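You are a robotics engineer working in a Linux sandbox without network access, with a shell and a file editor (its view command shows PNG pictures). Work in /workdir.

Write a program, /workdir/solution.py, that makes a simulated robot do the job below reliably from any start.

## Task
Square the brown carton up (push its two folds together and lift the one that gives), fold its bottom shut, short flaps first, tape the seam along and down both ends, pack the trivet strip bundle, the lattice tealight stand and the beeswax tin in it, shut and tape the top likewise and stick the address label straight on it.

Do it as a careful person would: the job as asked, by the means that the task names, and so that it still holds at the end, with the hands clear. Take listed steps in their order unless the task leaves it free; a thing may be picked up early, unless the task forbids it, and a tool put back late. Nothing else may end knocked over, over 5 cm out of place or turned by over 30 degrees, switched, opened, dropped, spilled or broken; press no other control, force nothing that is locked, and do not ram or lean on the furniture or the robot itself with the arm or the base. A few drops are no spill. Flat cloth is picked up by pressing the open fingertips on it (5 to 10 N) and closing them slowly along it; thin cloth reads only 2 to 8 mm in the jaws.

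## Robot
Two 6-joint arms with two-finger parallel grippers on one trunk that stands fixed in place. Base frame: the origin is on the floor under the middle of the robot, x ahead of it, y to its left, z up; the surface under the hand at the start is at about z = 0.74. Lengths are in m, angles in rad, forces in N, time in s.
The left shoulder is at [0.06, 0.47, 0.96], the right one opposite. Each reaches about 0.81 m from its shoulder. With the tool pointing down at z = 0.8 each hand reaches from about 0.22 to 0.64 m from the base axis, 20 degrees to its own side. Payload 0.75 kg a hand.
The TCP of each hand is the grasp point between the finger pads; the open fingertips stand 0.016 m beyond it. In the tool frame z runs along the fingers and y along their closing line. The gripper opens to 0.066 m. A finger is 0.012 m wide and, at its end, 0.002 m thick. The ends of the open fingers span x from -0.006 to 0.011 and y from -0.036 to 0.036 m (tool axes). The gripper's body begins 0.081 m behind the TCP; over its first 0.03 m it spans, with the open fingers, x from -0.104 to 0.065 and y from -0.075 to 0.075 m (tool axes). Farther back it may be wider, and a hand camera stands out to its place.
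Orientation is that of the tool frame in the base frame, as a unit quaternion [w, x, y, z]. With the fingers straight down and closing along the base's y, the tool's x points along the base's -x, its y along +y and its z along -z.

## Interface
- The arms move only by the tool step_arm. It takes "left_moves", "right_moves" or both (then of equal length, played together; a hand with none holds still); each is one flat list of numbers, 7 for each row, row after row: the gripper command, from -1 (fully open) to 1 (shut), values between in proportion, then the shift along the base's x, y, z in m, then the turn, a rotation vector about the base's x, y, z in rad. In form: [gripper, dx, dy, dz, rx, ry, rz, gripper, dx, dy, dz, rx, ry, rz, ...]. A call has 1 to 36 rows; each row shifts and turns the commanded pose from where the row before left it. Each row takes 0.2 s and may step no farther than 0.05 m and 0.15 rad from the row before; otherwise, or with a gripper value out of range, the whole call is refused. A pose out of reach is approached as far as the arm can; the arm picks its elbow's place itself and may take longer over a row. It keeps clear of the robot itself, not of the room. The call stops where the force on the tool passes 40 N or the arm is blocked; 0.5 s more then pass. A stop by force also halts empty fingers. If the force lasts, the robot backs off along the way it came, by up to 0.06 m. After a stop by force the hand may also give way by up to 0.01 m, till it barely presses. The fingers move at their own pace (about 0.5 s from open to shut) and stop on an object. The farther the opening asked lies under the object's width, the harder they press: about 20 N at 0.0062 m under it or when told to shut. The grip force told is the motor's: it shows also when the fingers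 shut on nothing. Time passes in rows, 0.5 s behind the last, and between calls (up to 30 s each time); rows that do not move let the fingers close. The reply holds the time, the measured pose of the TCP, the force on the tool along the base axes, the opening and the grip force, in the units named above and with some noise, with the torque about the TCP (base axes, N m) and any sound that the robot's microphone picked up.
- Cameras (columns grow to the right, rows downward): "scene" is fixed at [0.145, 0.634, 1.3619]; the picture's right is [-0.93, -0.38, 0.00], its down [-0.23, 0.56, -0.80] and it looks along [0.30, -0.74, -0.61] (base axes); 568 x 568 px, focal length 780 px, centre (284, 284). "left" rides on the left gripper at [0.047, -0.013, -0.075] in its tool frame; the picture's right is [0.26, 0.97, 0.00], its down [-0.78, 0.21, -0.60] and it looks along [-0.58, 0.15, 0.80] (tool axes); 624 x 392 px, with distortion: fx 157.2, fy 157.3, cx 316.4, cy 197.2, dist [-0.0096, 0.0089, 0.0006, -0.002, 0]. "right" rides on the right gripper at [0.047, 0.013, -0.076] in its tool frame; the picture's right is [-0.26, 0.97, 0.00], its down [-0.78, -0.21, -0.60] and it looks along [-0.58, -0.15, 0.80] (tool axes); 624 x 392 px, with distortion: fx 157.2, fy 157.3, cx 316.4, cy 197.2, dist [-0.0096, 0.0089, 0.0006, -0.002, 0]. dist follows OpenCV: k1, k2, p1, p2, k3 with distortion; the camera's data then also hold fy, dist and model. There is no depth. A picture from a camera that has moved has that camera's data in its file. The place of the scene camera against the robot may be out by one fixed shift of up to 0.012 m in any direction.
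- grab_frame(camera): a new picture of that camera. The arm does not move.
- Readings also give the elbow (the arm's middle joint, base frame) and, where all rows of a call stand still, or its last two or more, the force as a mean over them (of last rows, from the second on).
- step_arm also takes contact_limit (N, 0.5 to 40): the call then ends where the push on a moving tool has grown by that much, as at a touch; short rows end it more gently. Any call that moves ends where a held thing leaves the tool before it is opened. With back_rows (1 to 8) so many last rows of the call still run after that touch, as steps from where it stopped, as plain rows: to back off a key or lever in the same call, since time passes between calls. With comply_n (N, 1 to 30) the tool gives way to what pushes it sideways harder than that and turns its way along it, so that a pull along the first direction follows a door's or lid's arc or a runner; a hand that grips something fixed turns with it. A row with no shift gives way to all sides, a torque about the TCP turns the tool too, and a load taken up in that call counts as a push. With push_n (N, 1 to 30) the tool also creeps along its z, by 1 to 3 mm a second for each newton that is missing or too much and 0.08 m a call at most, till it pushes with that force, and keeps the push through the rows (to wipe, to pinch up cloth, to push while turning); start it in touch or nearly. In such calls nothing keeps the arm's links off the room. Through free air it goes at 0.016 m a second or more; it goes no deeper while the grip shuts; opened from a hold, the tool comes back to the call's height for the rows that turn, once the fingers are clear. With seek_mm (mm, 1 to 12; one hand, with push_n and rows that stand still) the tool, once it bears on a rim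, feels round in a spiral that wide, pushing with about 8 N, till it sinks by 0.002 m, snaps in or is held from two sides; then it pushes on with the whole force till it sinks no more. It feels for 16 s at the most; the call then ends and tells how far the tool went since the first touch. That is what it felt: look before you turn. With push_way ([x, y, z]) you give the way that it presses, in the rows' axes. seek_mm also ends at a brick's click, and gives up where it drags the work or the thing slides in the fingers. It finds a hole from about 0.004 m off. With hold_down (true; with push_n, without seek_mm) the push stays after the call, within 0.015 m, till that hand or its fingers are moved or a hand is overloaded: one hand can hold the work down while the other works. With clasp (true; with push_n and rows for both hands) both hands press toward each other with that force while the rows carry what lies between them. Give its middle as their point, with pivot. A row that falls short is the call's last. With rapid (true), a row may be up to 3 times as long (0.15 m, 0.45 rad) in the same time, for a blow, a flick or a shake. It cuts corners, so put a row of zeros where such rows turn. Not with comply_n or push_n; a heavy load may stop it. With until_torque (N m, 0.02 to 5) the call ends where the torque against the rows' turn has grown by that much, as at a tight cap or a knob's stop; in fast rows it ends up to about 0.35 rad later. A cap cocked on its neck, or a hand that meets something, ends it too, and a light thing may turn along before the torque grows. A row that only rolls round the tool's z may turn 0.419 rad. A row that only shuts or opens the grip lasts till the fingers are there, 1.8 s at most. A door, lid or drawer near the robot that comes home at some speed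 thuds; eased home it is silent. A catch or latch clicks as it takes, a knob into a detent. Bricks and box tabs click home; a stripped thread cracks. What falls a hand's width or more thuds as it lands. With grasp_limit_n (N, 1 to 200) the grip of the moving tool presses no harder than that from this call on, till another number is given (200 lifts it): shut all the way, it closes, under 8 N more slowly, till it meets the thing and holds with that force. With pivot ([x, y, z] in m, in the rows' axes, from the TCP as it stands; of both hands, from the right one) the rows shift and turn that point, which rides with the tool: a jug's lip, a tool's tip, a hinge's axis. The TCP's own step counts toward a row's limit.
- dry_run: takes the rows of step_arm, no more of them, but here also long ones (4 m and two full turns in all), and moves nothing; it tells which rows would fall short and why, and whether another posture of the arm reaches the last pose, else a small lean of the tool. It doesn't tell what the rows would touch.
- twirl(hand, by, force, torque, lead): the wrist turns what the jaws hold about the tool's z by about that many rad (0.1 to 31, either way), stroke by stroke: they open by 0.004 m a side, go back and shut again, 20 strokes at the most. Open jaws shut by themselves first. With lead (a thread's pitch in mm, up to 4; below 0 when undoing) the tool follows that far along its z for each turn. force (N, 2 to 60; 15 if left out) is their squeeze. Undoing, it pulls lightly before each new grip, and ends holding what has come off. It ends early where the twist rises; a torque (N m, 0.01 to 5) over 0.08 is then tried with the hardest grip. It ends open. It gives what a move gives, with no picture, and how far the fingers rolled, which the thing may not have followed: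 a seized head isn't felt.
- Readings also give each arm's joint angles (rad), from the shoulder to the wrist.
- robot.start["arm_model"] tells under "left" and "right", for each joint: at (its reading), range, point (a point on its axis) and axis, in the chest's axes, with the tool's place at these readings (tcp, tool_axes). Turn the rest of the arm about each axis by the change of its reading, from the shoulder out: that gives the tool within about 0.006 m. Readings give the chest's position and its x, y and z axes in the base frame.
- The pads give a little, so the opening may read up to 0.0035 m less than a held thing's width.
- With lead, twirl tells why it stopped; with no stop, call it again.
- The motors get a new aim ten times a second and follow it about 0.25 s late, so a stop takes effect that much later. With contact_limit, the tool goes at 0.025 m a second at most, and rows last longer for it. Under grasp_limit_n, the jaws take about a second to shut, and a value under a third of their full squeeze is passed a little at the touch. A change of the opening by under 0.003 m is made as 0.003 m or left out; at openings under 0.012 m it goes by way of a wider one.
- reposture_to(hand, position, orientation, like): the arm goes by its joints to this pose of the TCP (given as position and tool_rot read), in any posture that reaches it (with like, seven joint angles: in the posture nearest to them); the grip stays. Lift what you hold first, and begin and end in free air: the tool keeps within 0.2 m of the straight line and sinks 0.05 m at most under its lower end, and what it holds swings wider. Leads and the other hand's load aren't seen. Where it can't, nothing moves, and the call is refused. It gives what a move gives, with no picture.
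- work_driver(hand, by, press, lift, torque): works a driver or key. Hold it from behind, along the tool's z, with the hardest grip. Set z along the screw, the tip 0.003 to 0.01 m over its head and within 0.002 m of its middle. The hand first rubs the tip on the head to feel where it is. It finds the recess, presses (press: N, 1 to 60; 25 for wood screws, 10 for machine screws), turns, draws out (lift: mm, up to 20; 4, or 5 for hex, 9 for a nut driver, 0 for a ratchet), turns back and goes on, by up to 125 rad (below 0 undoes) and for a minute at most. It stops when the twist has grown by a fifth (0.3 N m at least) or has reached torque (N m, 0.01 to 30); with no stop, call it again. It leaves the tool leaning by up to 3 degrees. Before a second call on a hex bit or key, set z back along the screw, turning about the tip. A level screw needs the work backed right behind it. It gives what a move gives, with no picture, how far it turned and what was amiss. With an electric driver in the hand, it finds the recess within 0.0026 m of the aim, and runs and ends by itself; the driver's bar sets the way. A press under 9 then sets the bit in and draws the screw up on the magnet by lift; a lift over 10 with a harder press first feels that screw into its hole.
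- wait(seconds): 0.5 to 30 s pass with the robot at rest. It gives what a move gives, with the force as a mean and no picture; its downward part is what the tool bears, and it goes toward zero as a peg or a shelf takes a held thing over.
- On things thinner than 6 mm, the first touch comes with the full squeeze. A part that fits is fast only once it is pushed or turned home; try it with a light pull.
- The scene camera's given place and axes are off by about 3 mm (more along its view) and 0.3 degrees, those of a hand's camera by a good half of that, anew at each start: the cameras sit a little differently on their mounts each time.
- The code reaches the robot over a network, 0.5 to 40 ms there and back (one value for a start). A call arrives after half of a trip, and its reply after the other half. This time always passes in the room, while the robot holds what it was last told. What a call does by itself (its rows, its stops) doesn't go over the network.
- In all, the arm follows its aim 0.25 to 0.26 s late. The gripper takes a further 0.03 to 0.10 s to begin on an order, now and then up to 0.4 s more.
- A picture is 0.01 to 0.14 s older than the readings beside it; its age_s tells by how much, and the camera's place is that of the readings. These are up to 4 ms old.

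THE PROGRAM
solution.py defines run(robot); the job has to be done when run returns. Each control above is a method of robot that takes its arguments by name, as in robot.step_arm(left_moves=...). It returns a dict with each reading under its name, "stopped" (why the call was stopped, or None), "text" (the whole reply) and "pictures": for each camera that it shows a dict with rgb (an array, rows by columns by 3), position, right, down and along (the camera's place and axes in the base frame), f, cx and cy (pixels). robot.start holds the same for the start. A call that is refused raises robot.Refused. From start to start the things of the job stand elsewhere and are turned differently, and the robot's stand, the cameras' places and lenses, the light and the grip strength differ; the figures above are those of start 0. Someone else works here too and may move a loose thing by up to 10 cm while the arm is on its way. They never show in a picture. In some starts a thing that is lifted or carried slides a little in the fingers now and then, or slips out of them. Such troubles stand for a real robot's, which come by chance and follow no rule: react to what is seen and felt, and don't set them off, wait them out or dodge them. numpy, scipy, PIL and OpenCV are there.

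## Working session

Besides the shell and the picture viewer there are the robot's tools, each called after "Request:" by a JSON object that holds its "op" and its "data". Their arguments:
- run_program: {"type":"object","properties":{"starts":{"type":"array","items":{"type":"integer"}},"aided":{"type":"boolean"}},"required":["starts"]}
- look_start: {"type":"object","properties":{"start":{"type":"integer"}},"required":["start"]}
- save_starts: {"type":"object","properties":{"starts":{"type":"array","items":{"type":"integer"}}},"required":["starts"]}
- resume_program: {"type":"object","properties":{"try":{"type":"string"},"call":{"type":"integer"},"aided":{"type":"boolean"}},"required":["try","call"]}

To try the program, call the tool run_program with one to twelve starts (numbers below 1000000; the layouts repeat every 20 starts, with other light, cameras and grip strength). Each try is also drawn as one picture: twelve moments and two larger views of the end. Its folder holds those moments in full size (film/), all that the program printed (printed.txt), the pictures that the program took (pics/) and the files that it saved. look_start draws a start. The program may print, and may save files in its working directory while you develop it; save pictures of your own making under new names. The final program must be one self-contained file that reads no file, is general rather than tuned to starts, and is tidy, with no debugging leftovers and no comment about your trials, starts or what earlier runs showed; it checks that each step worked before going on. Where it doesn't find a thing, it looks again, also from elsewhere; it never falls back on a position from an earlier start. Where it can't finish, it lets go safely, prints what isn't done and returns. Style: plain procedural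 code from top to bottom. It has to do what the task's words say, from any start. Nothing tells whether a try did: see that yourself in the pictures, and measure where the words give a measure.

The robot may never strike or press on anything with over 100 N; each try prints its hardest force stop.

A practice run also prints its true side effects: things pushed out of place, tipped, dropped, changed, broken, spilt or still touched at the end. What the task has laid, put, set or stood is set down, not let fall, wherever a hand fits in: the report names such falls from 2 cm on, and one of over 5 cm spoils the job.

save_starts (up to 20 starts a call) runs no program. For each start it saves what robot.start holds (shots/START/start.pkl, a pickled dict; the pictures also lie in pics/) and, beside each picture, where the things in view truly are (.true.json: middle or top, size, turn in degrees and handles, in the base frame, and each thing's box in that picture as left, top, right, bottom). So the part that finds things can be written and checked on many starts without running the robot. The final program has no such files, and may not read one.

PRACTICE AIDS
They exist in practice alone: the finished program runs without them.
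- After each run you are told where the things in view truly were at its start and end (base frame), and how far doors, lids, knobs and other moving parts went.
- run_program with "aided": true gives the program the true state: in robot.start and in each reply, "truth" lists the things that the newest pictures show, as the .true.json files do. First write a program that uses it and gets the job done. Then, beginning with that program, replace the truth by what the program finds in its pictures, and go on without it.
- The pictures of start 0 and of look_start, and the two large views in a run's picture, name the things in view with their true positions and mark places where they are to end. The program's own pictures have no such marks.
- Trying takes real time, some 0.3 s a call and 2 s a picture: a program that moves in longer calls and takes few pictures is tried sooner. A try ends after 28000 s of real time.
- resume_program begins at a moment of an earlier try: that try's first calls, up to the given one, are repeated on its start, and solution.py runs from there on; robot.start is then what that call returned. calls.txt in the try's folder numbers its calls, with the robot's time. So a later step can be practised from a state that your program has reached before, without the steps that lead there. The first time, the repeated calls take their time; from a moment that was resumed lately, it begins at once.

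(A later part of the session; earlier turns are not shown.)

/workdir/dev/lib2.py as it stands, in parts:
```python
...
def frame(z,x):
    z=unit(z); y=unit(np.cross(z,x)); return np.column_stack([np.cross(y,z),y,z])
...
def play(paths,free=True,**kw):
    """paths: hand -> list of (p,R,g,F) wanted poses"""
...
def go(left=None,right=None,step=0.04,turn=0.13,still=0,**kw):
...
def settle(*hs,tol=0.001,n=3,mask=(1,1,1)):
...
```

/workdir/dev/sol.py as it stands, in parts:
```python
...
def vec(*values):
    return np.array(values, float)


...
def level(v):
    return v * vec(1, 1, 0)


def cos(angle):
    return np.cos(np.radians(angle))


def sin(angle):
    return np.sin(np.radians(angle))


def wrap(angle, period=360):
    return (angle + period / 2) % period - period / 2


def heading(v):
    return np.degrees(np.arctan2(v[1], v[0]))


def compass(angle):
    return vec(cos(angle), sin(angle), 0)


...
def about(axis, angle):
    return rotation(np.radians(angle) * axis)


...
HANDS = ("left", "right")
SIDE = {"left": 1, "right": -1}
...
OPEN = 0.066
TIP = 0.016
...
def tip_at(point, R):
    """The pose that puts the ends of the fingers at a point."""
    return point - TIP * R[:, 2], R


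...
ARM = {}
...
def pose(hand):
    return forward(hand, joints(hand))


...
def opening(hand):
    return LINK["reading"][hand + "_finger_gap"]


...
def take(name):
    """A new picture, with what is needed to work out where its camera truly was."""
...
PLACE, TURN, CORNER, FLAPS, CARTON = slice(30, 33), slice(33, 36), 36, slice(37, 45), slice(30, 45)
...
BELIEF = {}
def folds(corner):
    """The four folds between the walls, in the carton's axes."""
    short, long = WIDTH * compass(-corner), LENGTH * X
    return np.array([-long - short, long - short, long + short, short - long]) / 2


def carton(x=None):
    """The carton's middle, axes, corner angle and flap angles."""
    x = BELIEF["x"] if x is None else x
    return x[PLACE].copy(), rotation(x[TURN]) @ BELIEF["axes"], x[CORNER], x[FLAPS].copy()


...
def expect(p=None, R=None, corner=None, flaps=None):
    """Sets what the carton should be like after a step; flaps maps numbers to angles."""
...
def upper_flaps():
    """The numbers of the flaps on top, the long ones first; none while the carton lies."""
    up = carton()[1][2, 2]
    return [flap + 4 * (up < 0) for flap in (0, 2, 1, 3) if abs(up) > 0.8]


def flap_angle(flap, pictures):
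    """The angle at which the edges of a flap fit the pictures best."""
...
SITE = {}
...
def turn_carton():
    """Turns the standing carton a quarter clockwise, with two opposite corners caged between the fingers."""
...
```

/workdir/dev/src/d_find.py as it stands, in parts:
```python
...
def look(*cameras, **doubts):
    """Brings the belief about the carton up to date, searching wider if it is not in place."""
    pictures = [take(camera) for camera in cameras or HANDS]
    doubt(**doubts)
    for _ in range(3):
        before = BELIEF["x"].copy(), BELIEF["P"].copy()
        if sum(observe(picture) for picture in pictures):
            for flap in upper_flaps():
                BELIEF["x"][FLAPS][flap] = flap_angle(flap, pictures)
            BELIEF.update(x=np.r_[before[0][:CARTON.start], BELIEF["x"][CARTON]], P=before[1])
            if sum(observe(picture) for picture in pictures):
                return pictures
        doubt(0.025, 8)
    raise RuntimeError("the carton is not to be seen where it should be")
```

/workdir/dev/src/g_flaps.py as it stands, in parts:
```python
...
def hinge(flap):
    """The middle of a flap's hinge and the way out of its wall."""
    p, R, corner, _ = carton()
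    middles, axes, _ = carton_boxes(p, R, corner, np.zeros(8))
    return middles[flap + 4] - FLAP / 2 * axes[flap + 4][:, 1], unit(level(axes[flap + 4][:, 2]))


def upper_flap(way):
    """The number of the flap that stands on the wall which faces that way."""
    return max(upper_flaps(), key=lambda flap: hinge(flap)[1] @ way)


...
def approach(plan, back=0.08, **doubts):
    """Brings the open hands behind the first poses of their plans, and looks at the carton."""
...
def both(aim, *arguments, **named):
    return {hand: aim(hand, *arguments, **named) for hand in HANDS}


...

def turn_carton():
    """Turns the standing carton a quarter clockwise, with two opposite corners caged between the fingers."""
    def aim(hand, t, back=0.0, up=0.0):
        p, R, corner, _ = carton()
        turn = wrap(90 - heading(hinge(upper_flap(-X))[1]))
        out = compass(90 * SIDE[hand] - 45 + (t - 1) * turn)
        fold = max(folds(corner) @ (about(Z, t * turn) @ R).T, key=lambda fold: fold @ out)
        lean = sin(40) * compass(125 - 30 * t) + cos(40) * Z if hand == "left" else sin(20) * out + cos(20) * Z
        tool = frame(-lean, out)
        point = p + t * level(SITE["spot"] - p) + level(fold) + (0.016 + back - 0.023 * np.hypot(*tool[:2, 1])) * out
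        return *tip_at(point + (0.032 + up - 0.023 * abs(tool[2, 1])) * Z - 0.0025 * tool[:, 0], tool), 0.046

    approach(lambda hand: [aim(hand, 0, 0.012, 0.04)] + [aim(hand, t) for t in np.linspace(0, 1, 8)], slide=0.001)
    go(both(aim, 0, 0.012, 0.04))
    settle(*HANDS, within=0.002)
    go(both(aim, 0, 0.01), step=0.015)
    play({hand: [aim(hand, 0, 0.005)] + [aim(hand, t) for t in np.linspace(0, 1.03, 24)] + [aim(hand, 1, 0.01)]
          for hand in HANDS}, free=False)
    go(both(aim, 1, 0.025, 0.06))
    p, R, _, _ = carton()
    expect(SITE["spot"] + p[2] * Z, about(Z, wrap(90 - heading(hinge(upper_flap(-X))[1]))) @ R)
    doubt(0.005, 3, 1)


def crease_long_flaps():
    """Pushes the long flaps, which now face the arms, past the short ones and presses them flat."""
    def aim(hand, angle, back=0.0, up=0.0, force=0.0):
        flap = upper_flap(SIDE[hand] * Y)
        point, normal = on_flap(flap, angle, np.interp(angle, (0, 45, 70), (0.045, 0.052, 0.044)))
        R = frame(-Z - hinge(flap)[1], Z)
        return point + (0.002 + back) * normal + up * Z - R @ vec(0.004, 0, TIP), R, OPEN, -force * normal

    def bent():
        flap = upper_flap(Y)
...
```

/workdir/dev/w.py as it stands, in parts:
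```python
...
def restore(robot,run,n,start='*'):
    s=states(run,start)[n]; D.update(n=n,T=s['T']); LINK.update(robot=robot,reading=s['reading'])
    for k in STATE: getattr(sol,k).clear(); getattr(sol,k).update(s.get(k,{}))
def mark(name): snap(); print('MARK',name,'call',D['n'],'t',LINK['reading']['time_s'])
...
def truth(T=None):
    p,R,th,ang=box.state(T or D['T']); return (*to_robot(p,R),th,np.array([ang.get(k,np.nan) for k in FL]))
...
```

```bash
cd /workdir && dev/p
```

```text
072_start35
approach n=129 0.324 -0.172 0.862 yaw -90 c 88 f 1 1 1 -0 -2 85 0 85 | err -1 0 1 a 0.4 c 0
MARK turned call 136 t 279.9
approach n=140 0.320 -0.178 0.861 yaw -173 c 88 f 1 1 1 -0 -2 86 0 85 | err -1 0 -0 a 0.3 c 0
 long -2 -4 [[-0 2 -2] [0 -1 1]]
 long 4 2 [[1 2 -1] [-0 -1 1]]
 long 10 8 [[1 3 -2] [-0 -1 1]]
 long 16 15 [[2 3 -2] [0 -1 1]]
 long 22 20 [[2 3 -2] [0 -2 3]]
 long 27 27 [[2 2 -4] [1 -3 3]]
 long 33 33 [[1 3 -5] [1 -2 1]]
 long 39 40 [[1 3 -6] [1 -3 1]]
 long 45 47 [[1 3 -7] [2 -4 0]]
 long 55 58 [[1 1 -4] [1 -1 1]]
 long 70 71 [[1 -1 -1] [1 2 4]]
 long 85 85 [[-3 -2 -0] [0 1 3]]
 long 96 86 [[-1 -4 8] [1 4 10]]
MARK long call 157 t 329.6
approach n=161 0.319 -0.179 0.862 yaw -174 c 90 f 1 0 1 0 54 88 53 90 | err -1 1 0 a 0.2 c 0
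run n=171 0.287 -0.159 0.862 yaw 112 c 89 f 1 0 0 0 52 14 54 86 | err 0 1 1 a 0.2 c 0 f5=87
MARK turned call 171 t 355.7
```

View /workdir/runs/072_start35/film.png

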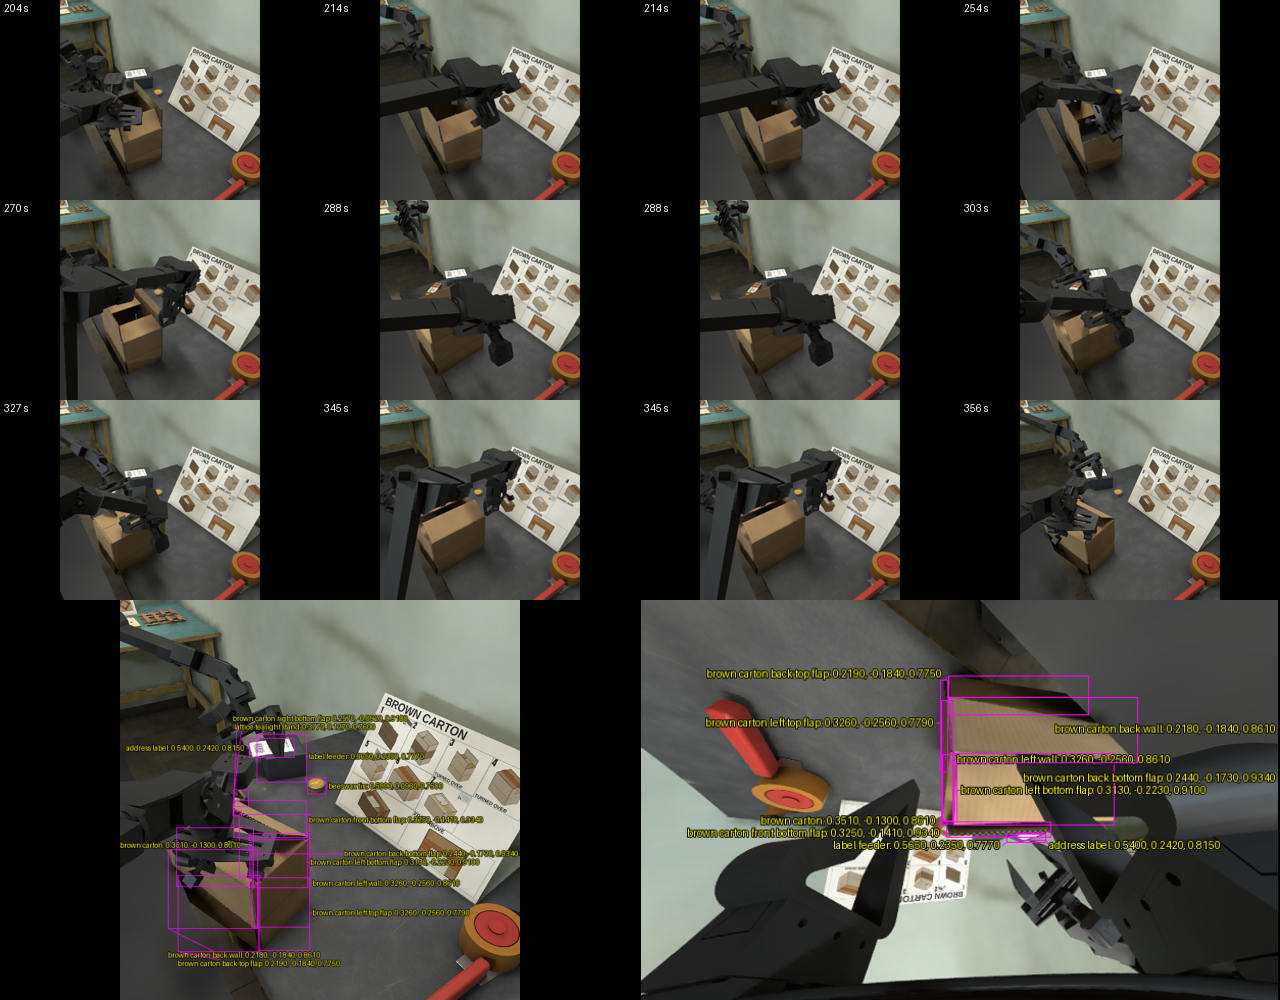

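```bash
cd /workdir && cat > solution.py <<'E'
import sys; sys.path.insert(0,'/workdir/dev')
from w import *
@guard
def run(robot):
    restore(robot,72,161)
    def tell(t):
        T={}
        for c in HANDS: pic=take(c); T.update(pic['truth'])
        q,Q,th,g=truth(T)
        def tips(h):
            p,R=pose(h); return [((p+R@vec(.0025,s*opening(h)/2,TIP)-q)@Q*1000).round() for s in (1,-1)]
        print(round(t,2),q.round(3),round(heading(Q[:,0])),round(th),[tips(h) for h in HANDS],[((pose(h)[0]-ARM[h]['p'])*1000).round(0) for h in HANDS])
    pl=sol.play
    def spy(paths,**k):
        if len(paths['left'])<20: return pl(paths,**k)
        for i in range(0,26,3): pl({h:v[max(i-1,0):i+2] for h,v in paths.items()},**k); tell(i)
    sol.play=spy; sol.approach=lambda *a,**k:0
    turn_carton()
E
```

```text
(no output)
```

Request:
{"op": "resume_program", "data": {"try": "072_start35", "call": 161, "aided": true}}

```text
start 35: the program ran to its end; ended at 357 s after 30 calls; force stops 0; side effects: none; picture: runs/073_start35/film.png
truly, at the start (base frame, m): brown carton middle [0.34, -0.105, 0.742], turned -87.0 degrees; trivet strip bundle middle [0.396, 0.238, 0.749], turned 41.0 degrees; brown carton inside top [0.295, -0.108, 0.813], turned -87.0 degrees; lattice tealight stand middle [0.342, 0.079, 0.76], turned 33.0 degrees; beeswax tin middle [0.599, 0.096, 0.75], turned 4.0 degrees; address label middle [0.54, 0.242, 0.815], turned -106.0 degrees; brown carton left wall middle [0.338, -0.07, 0.748], turned to 2.0 degrees (shut 90.0, open 0.0); brown carton left top flap middle [0.42, -0.066, 0.748], turned to 0.0 degrees (shut 90.0, open 0.0); brown carton left bottom flap middle [0.255, -0.074, 0.748], turned to 0.0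 degrees (shut 90.0, open 0.0); brown carton front top flap middle [0.426, -0.101, 0.742], turned to 0.0 degrees (shut 90.0, open 0.0); brown carton front bottom flap middle [0.253, -0.11, 0.742], turned to 0.0 degrees (shut 90.0, open 0.0); brown carton back wall middle [0.347, -0.245, 0.751], turned to 178.0 degrees (shut 90.0, open 0.0); brown carton back top flap middle [0.433, -0.241, 0.751], turned to 0.0 degrees (shut 90.0, open 0.0); brown carton back bottom flap middle [0.261, -0.249, 0.751], turned to 0.0 degrees (shut 90.0, open 0.0); brown carton right wall middle [0.349, -0.28, 0.744], turned to 2.0 degrees (shut 90.0, open 0.0); brown carton right top flap middle [0.431, -0.276, 0.744], turned to -0.0 degrees (shut 90.0, open 0.0)
truly, at the end (base frame, m): brown carton middle [0.373, -0.146, 0.861], turned 104.0 degrees; beeswax tin middle [0.599, 0.096, 0.75], turned 4.0 degrees; address label middle [0.54, 0.242, 0.815], turned -106.0 degrees; brown carton left bottom flap middle [0.321, -0.231, 0.91], turned to 87.8 degrees (shut 90.0, open 0.0); brown carton back bottom flap middle [0.261, -0.171, 0.934], turned to 52.5 degrees (shut 90.0, open 0.0); brown carton front bottom flap middle [0.346, -0.153, 0.934], turned to 52.5 degrees (shut 90.0, open 0.0); brown carton right bottom flap middle [0.285, -0.093, 0.91], turned to 87.8 degrees (shut 90.0, open 0.0); brown carton left wall middle [0.329, -0.265, 0.861], turned to 88.8 degrees (shut 90.0, open 0.0); brown carton right wall middle [0.277, -0.058, 0.861], turned to 88.8 degrees (shut 90.0, open 0.0); brown carton back wall middle [0.233, -0.178, 0.861], turned to 91.2 degrees (shut 90.0, open 0.0); brown carton front top flap middle [0.373, -0.146, 0.775], turned to 0.3 degrees (shut 90.0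, open 0.0); brown carton right top flap middle [0.278, -0.058, 0.779], turned to -0.0 degrees (shut 90.0, open 0.0); brown carton left top flap middle [0.329, -0.265, 0.779], turned to 0.0 degrees (shut 90.0, open 0.0); brown carton back top flap middle [0.234, -0.178, 0.775], turned to 1.1 degrees (shut 90.0, open 0.0); label feeder middle [0.565, 0.235, 0.777], turned -106.0 degrees; leaflet middle [0.731, -0.184, 0.873], turned -81.0 degrees
truly, parts that move: brown carton left wall turns from 90 (shut) to 0 (open) degrees: 2 at the start, 2 to 89.7 on the way, 88.8 at the end; brown carton left top flap turns from 90 (shut) to 0 (open) degrees: 0 at the start, 0 to 0 on the way, 0 at the end; brown carton left bottom flap turns from 90 (shut) to 0 (open) degrees: 0 at the start, 0 to 90.1 on the way, 87.8 at the end; brown carton front top flap turns from 90 (shut) to 0 (open) degrees: 0 at the start, -0.1 to 1.1 on the way, 0.3 at the end; brown carton front bottom flap turns from 90 (shut) to 0 (open) degrees: 0 at the start, -1.3 to 90.3 on the way, 52.5 at the end; brown carton back wall turns from 90 (shut) to 0 (open) degrees: 178 at the start, 90.3 to 178 on the way, 91.2 at the end; brown carton back top flap turns from 90 (shut) to 0 (open) degrees: 0 at the start, 0 to 1.6 on the way, 1.1 at the end; brown carton back bottom flap turns from 90 (shut) to 0 (open) degrees: 0 at the start, -0.2 to 90.4 on the way, 52.5 at the end
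```

```bash
cd /workdir && dev/p; ls runs/073*/pics | head -50 | tr '\n' ' '
```

```text
073_start35
0 [0.321 -0.18 0.861] -174 90 [[[85 83 -21] [117 51 -31]] [[-83 -80 -31] [-116 -47 -31]]] [[1 0 -1] [1 -0 -1]]
3 [0.321 -0.182 0.861] 179 90 [[[78 93 -23] [113 65 -27]] [[-74 -87 -30] [-109 -58 -30]]] [[-1 -1 -5] [0 -2 -2]]
6 [0.32 -0.181 0.861] 167 90 [[[76 95 -28] [112 67 -27]] [[-73 -88 -32] [-109 -59 -32]]] [[-2 0 -4] [1 -2 -0]]
9 [0.318 -0.182 0.861] 154 89 [[[76 96 -30] [112 68 -23]] [[-73 -87 -34] [-110 -59 -34]]] [[-2 -1 -2] [0 -3 1]]
12 [0.319 -0.179 0.861] 142 89 [[[76 96 -33] [111 69 -20]] [[-72 -87 -34] [-109 -59 -34]]] [[0 0 0] [3 -1 2]]
15 [0.317 -0.177 0.861] 129 89 [[[77 97 -32] [110 71 -15]] [[-73 -87 -34] [-110 -59 -35]]] [[1 1 0] [1 -2 2]]
18 [0.318 -0.174 0.861] 116 89 [[[79 96 -32] [111 71 -11]] [[-73 -88 -36] [-110 -61 -36]]] [[-0 1 -0] [1 -2 4]]
21 [0.311 -0.169 0.861] 107 89 [[[69 106 -31] [101 84 -8]] [[-72 -88 -33] [-110 -63 -33]]] [[1 1 -1] [0 -2 1]]
24 [0.305 -0.165 0.861] 103 89 [[[66 125 -27] [98 104 -2]] [[-78 -95 -35] [-117 -71 -35]]] [[3 2 -5] [-2 -2 2]]
202_right.json 202_right.png 207_left.json 207_left.png 208_right.json 208_right.png 210_left.json 210_left.png 211_right.json 211_right.png 213_left.json 213_left.png 214_right.json 214_right.png 216_left.json 216_left.png 217_right.json 217_right.png 219_left.json 219_left.png 220_right.json 220_right.png 222_left.json 222_left.png 223_right.json 223_right.png 225_left.json 225_left.png 226_right.json 226_right.png 228_left.json 228_left.png 229_right.json 229_right.png 231_left.json 231_left.png 232_right.json 232_right.png 
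```

```bash
cd /workdir
python3 - <<'E'
s=open('dev/src/g_flaps.py').read()
a=s.index('def turn_carton'); b=s.index('def crease_long_flaps')
s=s[:a]+'''def turn_carton():
    """Turns the standing carton a quarter clockwise, with two opposite corners caged between the fingers."""
    def to_go():
        return wrap(90 - heading(hinge(flap)[1]))

    def aim(hand, t, back=0.0, up=0.0):
        p, R, corner, _ = carton()
        ahead = (t - 1) * to_go()
        out = compass(90 * SIDE[hand] - 45 + ahead)
        fold = max(folds(corner) @ (about(Z, t * to_go()) @ R).T, key=lambda fold: fold @ out)
        lean = sin(40) * compass(95 + ahead / 3) + cos(40) * Z if hand == "left" else sin(20) * out + cos(20) * Z
        tool = frame(-lean, out)
        point = p + t * level(SITE["spot"] - p) + level(fold) + (0.01 + back - 0.024 * np.hypot(*tool[:2, 1])) * out
        return *tip_at(point + (0.029 + up - 0.024 * abs(tool[2, 1])) * Z - 0.0025 * tool[:, 0], tool), 0.048

    flap = upper_flap(-X)
    for _ in range(3):
        approach(lambda hand: [aim(hand, 0, 0.016, 0.04)] + [aim(hand, t) for t in np.linspace(0, 1, 8)], slide=0.001)
        go(both(aim, 0, 0.016, 0.04))
        settle(*HANDS, within=0.002)
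        go(both(aim, 0, 0.012), step=0.015)
        play({hand: [aim(hand, 0, 0.006)] + [aim(hand, t) for t in np.linspace(0, 1.02, 24)] + [aim(hand, 1, 0.012)]
              for hand in HANDS}, free=False)
        go(both(aim, 1, 0.025, 0.05))
        go({hand: (*aim(hand, 1, 0.045, 0.08)[:2], OPEN) for hand in HANDS})
        expect(SITE["spot"] + carton()[0][2] * Z, about(Z, to_go()) @ carton()[1])
        look(slide=0.006, yaw=4, corner=1)
        if abs(to_go()) < 7 and np.linalg.norm(level(carton()[0]) - SITE["spot"]) < 0.012:
            return
    raise RuntimeError("the carton would not turn")


'''+s[b:]
open('dev/src/g_flaps.py','w').write(s)
s=open('dev/src/d_find.py').read()
s=s.replace('''            for flap in upper_flaps():
                BELIEF["x"][FLAPS][flap] = flap_angle(flap, pictures)
''','''            for flap in upper_flaps():
                if flap % 2 == 0 or carton()[3][upper_flaps()[:2]].min() < 30:
                    BELIEF["x"][FLAPS][flap] = flap_angle(flap, pictures)
''')
open('dev/src/d_find.py','w').write(s)
E
dev/build; cat > solution.py <<'E'
import sys; sys.path.insert(0,'/workdir/dev')
from w import *
@guard
def run(robot):
    restore(robot,72,157)
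    turn_carton(); mark('turned')
E
sed -n 1,200p dev/lib2.py | grep -n "def push" -A22; ls runs/055* runs/056* runs/057* | head -30; cat runs/057*/solution.py
```

```text
186:def push(h,poses,way,F,still=0,**kw):
187-    """rows through the given poses while the robot keeps a push; the creep is taken into the wanted pose"""
188-    a=S[h]; start=(a['p'],a['R']); last=start; rows=[]
189-    for p,R in [last]*still+list(poses):
190-        rows+=[a['g'],*(p-last[0]),*lg(R@last[1].T)]; last=p,R
191-    r=call('step_arm',**{h+'_moves':[float(x) for x in rows]},push_n=F,push_way=[float(x) for x in way],**kw)
192-    e=meas(h)[0]-last[0] if RB[0] else O; creep=way*(e@way); k=1/(way@np.linalg.inv(stiffness(h))@way)
193-    a['cmd']=(a['cmd'][0]+last[0]-start[0]+creep+way*(F/k-a['F']@way/k),last[1]@start[1].T@a['cmd'][1])
194-    a.update(p=last[0]+creep,R=last[1],F=F*way); a['q']=ik(h,a['p'],a['R'],a['q'])
195-    print('   push',S['n'],r['stopped'],'e',(e*1000).round(0),'k %.0f'%k,r.get('heard'))
196-    return r
197-def resync(h,way):
198-    a=S[h]; e=way*((meas(h)[0]-a['p'])@way); a['cmd']=(a['cmd'][0]+e,a['cmd'][1]); print('   resync',(e*1000).round(0))
199-def margin(h,poses,near):
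200-    """least distance to a joint limit along the poses, and the first posture"""
runs/055_start2:
calls.txt
film
film.png
log.pkl
pics
printed.txt
solution.py
states.pkl

runs/056_start2:
calls.txt
film
film.png
log.pkl
pics
printed.txt
solution.py
states.pkl

runs/057_start2:
calls.txt
film
film.png
log.pkl
pics
printed.txt
solution.py
states.pkl
import sys; sys.path.insert(0,'/workdir/dev')
from st import *
@guard
def run(robot):
    restore(robot,56,296); S['loud']=1
    top,u,v=axes(see('half')); e=top+0.1085*u
    def at(c,lean,tag,step=0.02,**kw): go(right=gun_at(c,u,lean)+(1,),step=step,**kw); roller(tag)
    def line(d,n): a=S['right']; return [(a['p']+d*t,a['R']) for t in np.linspace(0,1,n+1)[1:]]
    at(e+0.03*u-0.045*Z,90,'round'); at(e+0.018*u-0.045*Z,90,'near')
    push('right',[],-u,7,still=10); roller('wall')
    for i in range(4):
        push('right',line(0.018*Z,5),-u,7); roller('up')
    at(e+0.04*u+0.02*Z,80,'off',free=False); resync('right',u); at(e+0.15*u-0.02*Z,45,'off'); at(e+0.19*u-0.06*Z,10,'look'); pic('right')
```

Request:
{"op": "resume_program", "data": {"try": "072_start35", "call": 157, "aided": true}}

```text
start 35: the program ran to its end; ended at 355 s after 14 calls; force stops 0; side effects: none; picture: runs/074_start35/film.png
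truly, at the start (base frame, m): brown carton middle [0.34, -0.105, 0.742], turned -87.0 degrees; trivet strip bundle middle [0.396, 0.238, 0.749], turned 41.0 degrees; brown carton inside top [0.295, -0.108, 0.813], turned -87.0 degrees; lattice tealight stand middle [0.342, 0.079, 0.76], turned 33.0 degrees; beeswax tin middle [0.599, 0.096, 0.75], turned 4.0 degrees; address label middle [0.54, 0.242, 0.815], turned -106.0 degrees; brown carton left wall middle [0.338, -0.07, 0.748], turned to 2.0 degrees (shut 90.0, open 0.0); brown carton left top flap middle [0.42, -0.066, 0.748], turned to 0.0 degrees (shut 90.0, open 0.0); brown carton left bottom flap middle [0.255, -0.074, 0.748], turned to 0.0 degrees (shut 90.0, open 0.0); brown carton front top flap middle [0.426, -0.101, 0.742], turned to 0.0 degrees (shut 90.0, open 0.0); brown carton front bottom flap middle [0.253, -0.11, 0.742], turned to 0.0 degrees (shut 90.0, open 0.0); brown carton back wall middle [0.347, -0.245, 0.751], turned to 178.0 degrees (shut 90.0, open 0.0); brown carton back top flap middle [0.433, -0.241, 0.751], turned to 0.0 degrees (shut 90.0, open 0.0); brown carton back bottom flap middle [0.261, -0.249, 0.751], turned to 0.0 degrees (shut 90.0, open 0.0); brown carton right wall middle [0.349, -0.28, 0.744], turned to 2.0 degrees (shut 90.0, open 0.0); brown carton right top flap middle [0.431, -0.276, 0.744], turned to -0.0 degrees (shut 90.0, open 0.0)
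truly, at the end (base frame, m): brown carton middle [0.392, -0.164, 0.861], turned 93.0 degrees; trivet strip bundle middle [0.396, 0.238, 0.749], turned 41.0 degrees; lattice tealight stand middle [0.377, 0.127, 0.76], turned 1.0 degrees; beeswax tin middle [0.599, 0.096, 0.75], turned 4.0 degrees; address label middle [0.54, 0.242, 0.815], turned -106.0 degrees; brown carton right bottom flap middle [0.316, -0.095, 0.91], turned to 87.5 degrees (shut 90.0, open 0.0); brown carton left bottom flap middle [0.323, -0.237, 0.91], turned to 87.5 degrees (shut 90.0, open 0.0); brown carton right wall middle [0.315, -0.059, 0.861], turned to 89.1 degrees (shut 90.0, open 0.0); brown carton back bottom flap middle [0.276, -0.167, 0.934], turned to 52.5 degrees (shut 90.0, open 0.0); brown carton front bottom flap middle [0.363, -0.165, 0.934], turned to 52.5 degrees (shut 90.0, open 0.0); brown carton left wall middle [0.325, -0.273, 0.861], turned to 89.1 degrees (shut 90.0, open 0.0); brown carton back wall middle [0.248, -0.168, 0.861], turned to 90.9 degrees (shut 90.0, open 0.0); brown carton right top flap middle [0.315, -0.059, 0.779], turned to -0.0 degrees (shut 90.0, open 0.0); brown carton left top flap middle [0.325, -0.273, 0.779], turned to 0.0 degrees (shut 90.0, open 0.0); brown carton front top flap middle [0.391, -0.164, 0.775], turned to 0.3 degrees (shut 90.0, open 0.0); brown carton back top flap middle [0.249, -0.168, 0.775], turned to 1.1 degrees (shut 90.0, open 0.0)
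truly, parts that move: brown carton left wall turns from 90 (shut) to 0 (open) degrees: 2 at the start, 2 to 89.7 on the way, 89.1 at the end; brown carton left top flap turns from 90 (shut) to 0 (open) degrees: 0 at the start, 0 to 0 on the way, 0 at the end; brown carton left bottom flap turns from 90 (shut) to 0 (open) degrees: 0 at the start, 0 to 90.1 on the way, 87.5 at the end; brown carton front top flap turns from 90 (shut) to 0 (open) degrees: 0 at the start, -0.1 to 1.1 on the way, 0.3 at the end; brown carton front bottom flap turns from 90 (shut) to 0 (open) degrees: 0 at the start, -1.3 to 90.3 on the way, 52.5 at the end; brown carton back wall turns from 90 (shut) to 0 (open) degrees: 178 at the start, 90.3 to 178 on the way, 90.9 at the end; brown carton back top flap turns from 90 (shut) to 0 (open) degrees: 0 at the start, 0 to 1.6 on the way, 1.1 at the end; brown carton back bottom flap turns from 90 (shut) to 0 (open) degrees: 0 at the start, -0.2 to 90.4 on the way, 52.5 at the end
```

```bash
cd /workdir && dev/p
```

```text
074_start35
approach n=161 0.319 -0.179 0.862 yaw -174 c 90 f 1 0 1 0 54 87 53 85 | err -1 1 0 a 0.2 c 0
turn_carton n=171 0.321 -0.168 0.862 yaw 92 c 89 f 1 0 1 0 52 90 52 84 | err -0 1 1 a 0.3 c -0
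MARK turned call 171 t 355.0
```

```bash
cd /workdir; cat runs/055*/solution.py; cut -c1-200 runs/055*/printed.txt | head -50; cat runs/056*/solution.py; cut -c1-200 runs/056*/printed.txt | head -70
```

```text
import sys; sys.path.insert(0,'/workdir/dev')
from st import *
@guard
def run(robot):
    restore(robot,54,561); S['loud']=1; st=see('start'); p,R,th,_=st; u=R[:,0]; top=p+0.0523*Z
    e=top+0.1085*u
    def at(c,lean,tag,step=0.02,w=u):
        r=go(right=gun_at(c,w,lean)+(1,),step=step,free=False); roller(tag)
    def press(n,Fs):
        for F in Fs:
            r=push('right',[],n,F,still=8); roller(F)
            if 'rip' in (r.get('heard') or ''): return True
    def slide(d,n,F):
        a=S['right']; push('right',[(a['p']+d*t,a['R']) for t in np.linspace(0,1,11)[1:]],n,F,still=5); roller('slide')
    at(e+0.06*u-0.01*Z,90,'round'); at(e+0.03*u-0.012*Z,90,'near'); at(e+0.014*u-0.012*Z,90,'near')
    press(-u,(2,4,7)); slide(-0.025*Z,-u,5)
    at(e+0.04*u-0.04*Z,80,'off'); at(e+0.14*u-0.04*Z,45,'off'); at(e+0.19*u-0.07*Z,10,'look'); pic('right')
    mark('one')
    at(e+0.19*u,10,'up')
    rep('right',*gun_at(e+0.1*u,-u,-50),like=S['right']['q']+V(0,0,0,0,0,-3)); roller('turned'); sh('right')
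    at(e+0.05*u-0.04*Z,-60,'near',w=-u); at(e+0.03*u-0.04*Z,-60,'near',w=-u); at(e+0.014*u-0.04*Z,-60,'near',w=-u)
    press(-u,(2,4,7)); slide(0.03*Z,-u,5)
    at(e+0.04*u-0.0*Z,-60,'off',w=-u); at(e+0.14*u,-60,'off',w=-u); pic('right'); at(e+0.1*u-0.1*Z,-50,'look',w=-u); pic('right')
start n=562 t=472 [ 0.372 -0.1    0.861] yaw -97 Z [ 0.  0. -1.] th 89 bb=90 fb=90 lb=90 rb=90 
   gun  h [-0.017  0.004  0.017] angle -2 twist -5 roller [-0.024 -0.051  0.248] at [ 0.384 -0.282  0.888]
round n=565 t=474 [ 0.372 -0.1    0.861] yaw -97 Z [ 0.  0. -1.] th 89 bb=90 fb=90 lb=90 rb=90 
      roller X 0.1786 Y -0.0346 Z 0.0265 F [-2.  4. -2.] e [ 2. -1. -3.]
   gun  h [-0.017  0.004  0.017] angle -2 twist -6 roller [-0.026 -0.054  0.247] at [ 0.362 -0.242  0.887]
near n=568 t=475 [ 0.372 -0.1    0.861] yaw -97 Z [ 0.  0. -1.] th 89 bb=90 fb=90 lb=90 rb=90 
      roller X 0.1426 Y -0.0080 Z 0.0261 F [ 5. -4. -9.] e [ 2. -1. -3.]
   gun  h [-0.017  0.004  0.017] angle -2 twist -5 roller [-0.025 -0.052  0.248] at [ 0.361 -0.224  0.893]
near n=571 t=476 [ 0.372 -0.1    0.861] yaw -97 Z [ 0.  0. -1.] th 89 bb=90 fb=90 lb=90 rb=90 
      roller X 0.1246 Y -0.0041 Z 0.0315 F [ 4. -4. -8.] e [ 3. -1. -2.]
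   push 572 None moved [ 3.  2. -3.] []
   gun  h [-0.018  0.004  0.018] angle -2 twist -6 roller [-0.024 -0.053  0.248] at [ 0.361 -0.221  0.89 ]
2 n=574 t=478 [ 0.372 -0.1    0.861] yaw -97 Z [ 0.  0. -1.] th 89 bb=90 fb=90 lb=90 rb=90 
      roller X 0.1212 Y -0.0045 Z 0.0291 F [ 3. -5. -8.] e [0. 0. 0.]
   push 575 None moved [1. 1. 0.] []
   gun  h [-0.018  0.004  0.017] angle -2 twist -6 roller [-0.025 -0.053  0.247] at [ 0.365 -0.221  0.89 ]
4 n=577 t=480 [ 0.372 -0.1    0.862] yaw -97 Z [-0. -0. -1.] th 89 bb=90 fb=90 lb=90 rb=90 
      roller X 0.1216 Y -0.0078 Z 0.0288 F [ 2. -8. -9.] e [0. 0. 0.]
   SOUND 578 heard rip
   push 578 None moved [ 1.  2. -0.] ['heard: rip']
   gun  h [-0.018  0.004  0.017] angle -2 twist -6 roller [-0.026 -0.053  0.247] at [ 0.368 -0.219  0.89 ]
7 n=580 t=483 [ 0.373 -0.098  0.863] yaw -97 Z [-0.   -0.02 -1.  ] th 89 bb=90 fb=90 lb=90 rb=90 
      roller X 0.1218 Y -0.0109 Z 0.0271 F [  2. -11.  -8.] e [0. 0. 0.]
   push 581 None moved [2. 1. 5.] []
   gun  h [-0.018  0.003  0.017] angle -2 twist -5 roller [-0.026 -0.052  0.248] at [ 0.374 -0.219  0.869]
slide n=583 t=486 [ 0.373 -0.097  0.864] yaw -97 Z [-0.   -0.02 -1.  ] th 89 bb=90 fb=90 lb=90 rb=90 
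      roller X 0.1208 Y -0.0158 Z 0.0059 F [-1. -8. -0.] e [0. 0. 0.]
   gun  h [-0.016  0.004  0.017] angle -2 twist -6 roller [-0.023 -0.053  0.247] at [ 0.35  -0.242  0.871]
off n=586 t=487 [ 0.372 -0.1    0.861] yaw -97 Z [-0.  0. -1.] th 89 bb=90 fb=90 lb=90 rb=90 
      roller X 0.1441 Y 0.0048 Z 0.0093 F [-0.  2. -9.] e [2. 6. 0.]
   SOUND 587 heard snap
   gun  h [-0.012  0.005  0.019] angle -0 twist -5 roller [-0.012 -0.049  0.25 ] at [ 0.33  -0.332  0.878]
off n=589 t=489 [ 0.372 -0.1    0.861] yaw -97 Z [-0.  0. -1.] th 89 bb=90 fb=90 lb=90 rb=90 
      roller X 0.2354 Y 0.0134 Z 0.0165 F [-1. -1. -8.] e [0. 7. 2.]
   gun  h [-0.005  0.003  0.022] angle 2 twist -4 roller [ 0.003 -0.048  0.254] at [ 0.313 -0.375  0.842]
look n=592 t=491 [ 0.372 -0.1    0.861] yaw -97 Z [-0.  0. -1.] th 89 bb=90 fb=90 lb=90 rb=90 
      roller X 0.2802 Y 0.0243 Z -0.0192 F [-5. -1. -9.] e [-2.  8.  2.]
MARK one call 593 t 490.6
   gun  h [-0.005  0.002  0.022] angle 3 twist -5 roller [ 0.005 -0.051  0.253] at [ 0.328 -0.384  0.916]
up n=596 t=492 [ 0.372 -0.1    0.861] yaw -97 Z [-0.  0. -1.] th 89 bb=90 fb=90 lb=90 rb=90 
      roller X 0.2876 Y 0.0089 Z 0.0545 F [ -6.  -1. -10.] e [-1.  7.  2.]
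   gun  h [-0.    -0.005  0.02 ] angle 4 twist -2 roller [ 0.015 -0.048  0.253] at [ 0.348 -0.311  0.899]
turned n=599 t=494 [ 0.372 -0.1    0.861] yaw -97 Z [-0.  0. -1.] th 89 bb=90 fb=90 lb=90 rb=90 
      roller X 0.2123 Y -0.0027 Z 0.0380 F [ 6. -4. -5.] e [-0. -2. -9.]
    r [ 0.323 -0.534  1.027] e [-0. -2. -9.] [-0.  2.  1.] F [ 6. -4. -5.] gap 0.0217 q [-0.7 -0.   1.9  0.7  1.8  2.5]
   gun  h [ 0.003 -0.005  0.02 ] angle 4 twist -2 roller [ 0.019 -0.046  0.253] at [ 0.362 -0.264  0.862]
near n=602 t=496 [ 0.372 -0.1    0.861] yaw -97 Z [-0.  0. -1.] th 89 bb=90 fb=90 lb=90 rb=90 
      roller X 0.1639 Y -0.0101 Z 0.0009 F [ 0. -1. -1.] e [ 3. -2. -2.]
   gun  h [ 0.003 -0.005  0.02 ] angle 4 twist -2 roller [ 0.017 -0.046  0.253] at [ 0.358 -0.243  0.865]
near n=605 t=497 [ 0.372 -0.1    0.861] yaw -97 Z [-0.  0. -1.] th 89 bb=90 fb=90 lb=90 rb=90 
import sys; sys.path.insert(0,'/workdir/dev')
from st import *
@guard
def run(robot):
    restore(robot,47,263); S['loud']=1
    half(); mark('half')
    put_gun(V(0.372,-0.579,0.769),24); mark('put')
    turn(V(0.33,-0.11,0)); mark('turned')
half n=264 t=337 [ 0.368 -0.11   0.861] yaw -97 Z [-0.  0. -1.] th 89 bb=90 fb=90 ft=1 lb=90 
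   gun  h [-0.005  0.001  0.018] angle 3 twist 1 roller [ 0.005 -0.029  0.253] at [ 0.367 -0.098  0.96 ]
over n=267 t=338 [ 0.368 -0.11   0.861] yaw -97 Z [-0.  0. -1.] th 89 bb=90 fb=90 ft=1 lb=90 rb=90 
      roller X -0.0118 Y 0.0029 Z 0.0983 F [ -6.  -6. -13.] e [-2.  0. -2.]
   gun  h [-0.006 -0.     0.018] angle 3 twist 1 roller [ 0.005 -0.028  0.254] at [ 0.371 -0.094  0.941]
above n=270 t=339 [ 0.368 -0.11   0.861] yaw -97 Z [-0.  0. -1.] th 89 bb=90 fb=90 ft=1 lb=90 rb=90 
      roller X -0.0161 Y -0.0004 Z 0.0799 F [9. 6. 3.] e [ 2.  1. -2.]
   SOUND 271 heard rip
   SOUND 272 heard rip
   push 272 None e [-1. -2. -1.] k 513 rip
   gun  h [-0.006  0.001  0.019] angle 3 twist 1 roller [ 0.006 -0.028  0.254] at [ 0.373 -0.094  0.924]
on n=274 t=342 [ 0.368 -0.11   0.861] yaw -97 Z [-0.  0. -1.] th 89 bb=90 fb=90 ft=1 lb=90 rb=90 
      roller X -0.0165 Y -0.0026 Z 0.0632 F [4. 4. 8.] e [-1. -2.  0.]
   SOUND 275 heard rip
   push 275 None e [-3.  3. -6.] k 512 rip
   gun  h [-0.006  0.002  0.018] angle 2 twist 3 roller [ 0.003 -0.018  0.254] at [ 0.367 -0.136  0.925]
roll n=277 t=345 [ 0.368 -0.11   0.861] yaw -97 Z [-0.  0. -1.] th 89 bb=90 fb=90 ft=1 lb=90 rb=90 
      roller X 0.0264 Y -0.0020 Z 0.0636 F [4. 3. 8.] e [-3.  3.  0.]
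   SOUND 279 heard rip, rip
   push 279 None e [-2.  2. -8.] k 586 rip, rip
   gun  h [-0.005  0.003  0.018] angle 1 twist 7 roller [-0.001 -0.001  0.255] at [ 0.367 -0.176  0.925]
roll n=281 t=348 [ 0.368 -0.11   0.861] yaw -97 Z [-0.  0. -1.] th 89 bb=90 fb=90 ft=1 lb=90 
      roller X 0.0660 Y -0.0065 Z 0.0632 F [4. 3. 7.] e [-2.  2.  0.]
   SOUND 283 heard rip
   gun  h [-0.007  0.004  0.018] angle 1 twist 1 roller [-0.003 -0.027  0.253] at [ 0.353 -0.258  0.935]
off n=285 t=349 [ 0.368 -0.11   0.861] yaw -97 Z [-0.  0. -1.] th 89 bb=90 fb=90 ft=1 lb=90 rb=90 
      roller X 0.1489 Y -0.0023 Z 0.0735 F [ 0.  2. -9.] e [-1. -4. -1.]
   resync [-0. -0. -1.]
braced n=290 t=354 [ 0.368 -0.11   0.861] yaw -97 Z [-0.  0. -1.] th 89 bb=90 fb=90 ft=1 lb=90 rb=90 
   gun  h [-0.014  0.006  0.016] angle -1 twist 1 roller [-0.02  -0.024  0.252] at [ 0.374 -0.264  0.923]
round n=293 t=356 [ 0.368 -0.11   0.861] yaw -97 Z [-0.  0. -1.] th 89 bb=90 fb=90 ft=1 lb=90 rb=90 
      roller X 0.1526 Y -0.0233 Z 0.0622 F [ 2.  0. -2.] e [ 2. -5.  1.]
   gun  h [-0.018  0.004  0.016] angle -3 twist -1 roller [-0.029 -0.032  0.25 ] at [ 0.367 -0.254  0.888]
round n=296 t=358 [ 0.368 -0.11   0.861] yaw -97 Z [-0.  0. -1.] th 89 bb=90 fb=90 ft=1 lb=90 rb=90 
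      roller X 0.1434 Y -0.0159 Z 0.0271 F [-3.  5. -1.] e [ 4. -3. -1.]
   gun  h [-0.018  0.004  0.016] angle -3 twist -1 roller [-0.029 -0.031  0.25 ] at [ 0.357 -0.235  0.904]
near n=299 t=359 [ 0.368 -0.11   0.861] yaw -97 Z [-0.  0. -1.] th 89 bb=90 fb=90 ft=1 lb=90 rb=90 
      roller X 0.1259 Y -0.0033 Z 0.0431 F [  4.  -3. -10.] e [ 3. -1. -1.]
   SOUND 300 heard rip
   push 300 None e [ 6. 13.  4.] k 1093 rip
   gun  h [-0.018  0.006  0.015] angle -3 twist -0 roller [-0.03  -0.029  0.249] at [ 0.364 -0.222  0.915]
wall n=302 t=362 [ 0.37  -0.107  0.861] yaw -97 Z [-0.  0. -1.] th 89 bb=90 fb=90 lb=90 
      roller X 0.1147 Y -0.0084 Z 0.0538 F [ 3. -6. -7.] e [ 4. -0.  4.]
   push 303 None e [ 4.  6. 14.] k 1109 None
   gun  h [-0.019  0.006  0.014] angle -3 twist 8 roller [-0.03   0.007  0.251] at [ 0.371 -0.217  0.918]
down n=305 t=364 [ 0.372 -0.104  0.861] yaw -96 Z [-0.  0. -1.] th 89 bb=90 fb=90 lb=90 
      roller X 0.1125 Y -0.0113 Z 0.0562 F [ -3. -10.   8.] e [ 3. -0. 14.]
MARK down call 305 t 364.5
   SOUND 306 heard snap
   gun  h [-0.017  0.004  0.013] angle -3 twist -6 roller [-0.031 -0.054  0.243] at [ 0.353 -0.274  0.816]
off n=308 t=366 [ 0.372 -0.111  0.861] yaw -97 Z [-0.  0. -1.] th 89 bb=90 fb=90 lb=90 
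      roller X 0.1646 Y -0.0017 Z -0.0454 F [ 0.  1. -9.] e [ 1.  2. -0.]
   resync [0. 2. 0.]
   gun  h [-0.012  0.005  0.015] angle -1 twist -4 roller [-0.017 -0.046  0.247] at [ 0.319 -0.355  0.898]
off n=311 t=368 [ 0.372 -0.111  0.861] yaw -97 Z [-0.  0. -1.] th 89 bb=90 fb=90 lb=90 rb=90 
      roller X 0.2488 Y 0.0214 Z 0.0363 F [ 0.  0. -8.] e [-2.  0. -1.]
   gun  h [-0.007  0.003  0.018] angle 1 twist -5 roller [-0.002 -0.05   0.249] at [ 0.309 -0.404  0.858]
look n=314 t=370 [ 0.372 -0.111  0.861] yaw -97 Z [-0.  0. -1.] th 89 bb=90 fb=90 lb=90 rb=90 
      roller X 0.2985 Y 0.0244 Z -0.0030 F [-6. -1. -9.] e [-4.  1. -3.]
MARK half call 317 t 371.9
   gun  h [-0.008 -0.     0.019] angle 5 twist 1 roller [ 0.014 -0.029  0.254] at [ 0.585 -0.511  0.827]
   gun  h [-0.008 -0.001  0.02 ] angle 6 twist 1 roller [ 0.015 -0.031  0.254] at [ 0.592 -0.513  0.756]
   gun 55 h [-0.01  -0.001  0.017] angle -6 twist 0 roller [-0.033 -0.033  0.251] at [ 0.596 -0.518  0.76 ]
   gun 40 h [-0.012 -0.001  0.014] angle -25 twist -1 roller [-0.11  -0.037  0.227] at [ 0.608 -0.519  0.767]
   gun 25 h [-0.011 -0.003  0.009] angle -42 twist -3 roller [-0.168 -0.048  0.181] at [ 0.614 -0.526  0.772]
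   gun 10 h [-0.009 -0.003  0.005] angle -58 twist -5 roller [-0.205 -0.055  0.127] at [ 0.613 -0.534  0.771]
   gun 0 h [-0.007 -0.004  0.003] angle -69 twist -5 roller [-0.223 -0.057  0.086] at [ 0.611 -0.536  0.771]
{'name': 'red tape gun', 'centre': [0.461, -0.539, 0.769], 'size': [0.307, 0.125, 0.058], 'yaw': 21.0, 'tilt': 0, 'foot_top_z': [0.74, 0.798], 'handles': [[0.38, -0.589, 0.769]]}
MARK put call 334 t 385.7
turn n=335 t=386 [ 0.372 -0.111  0.861] yaw -97 Z [-0.  0. -1.] th 89 bb=90 fb=90 lb=90 rb=90 
```

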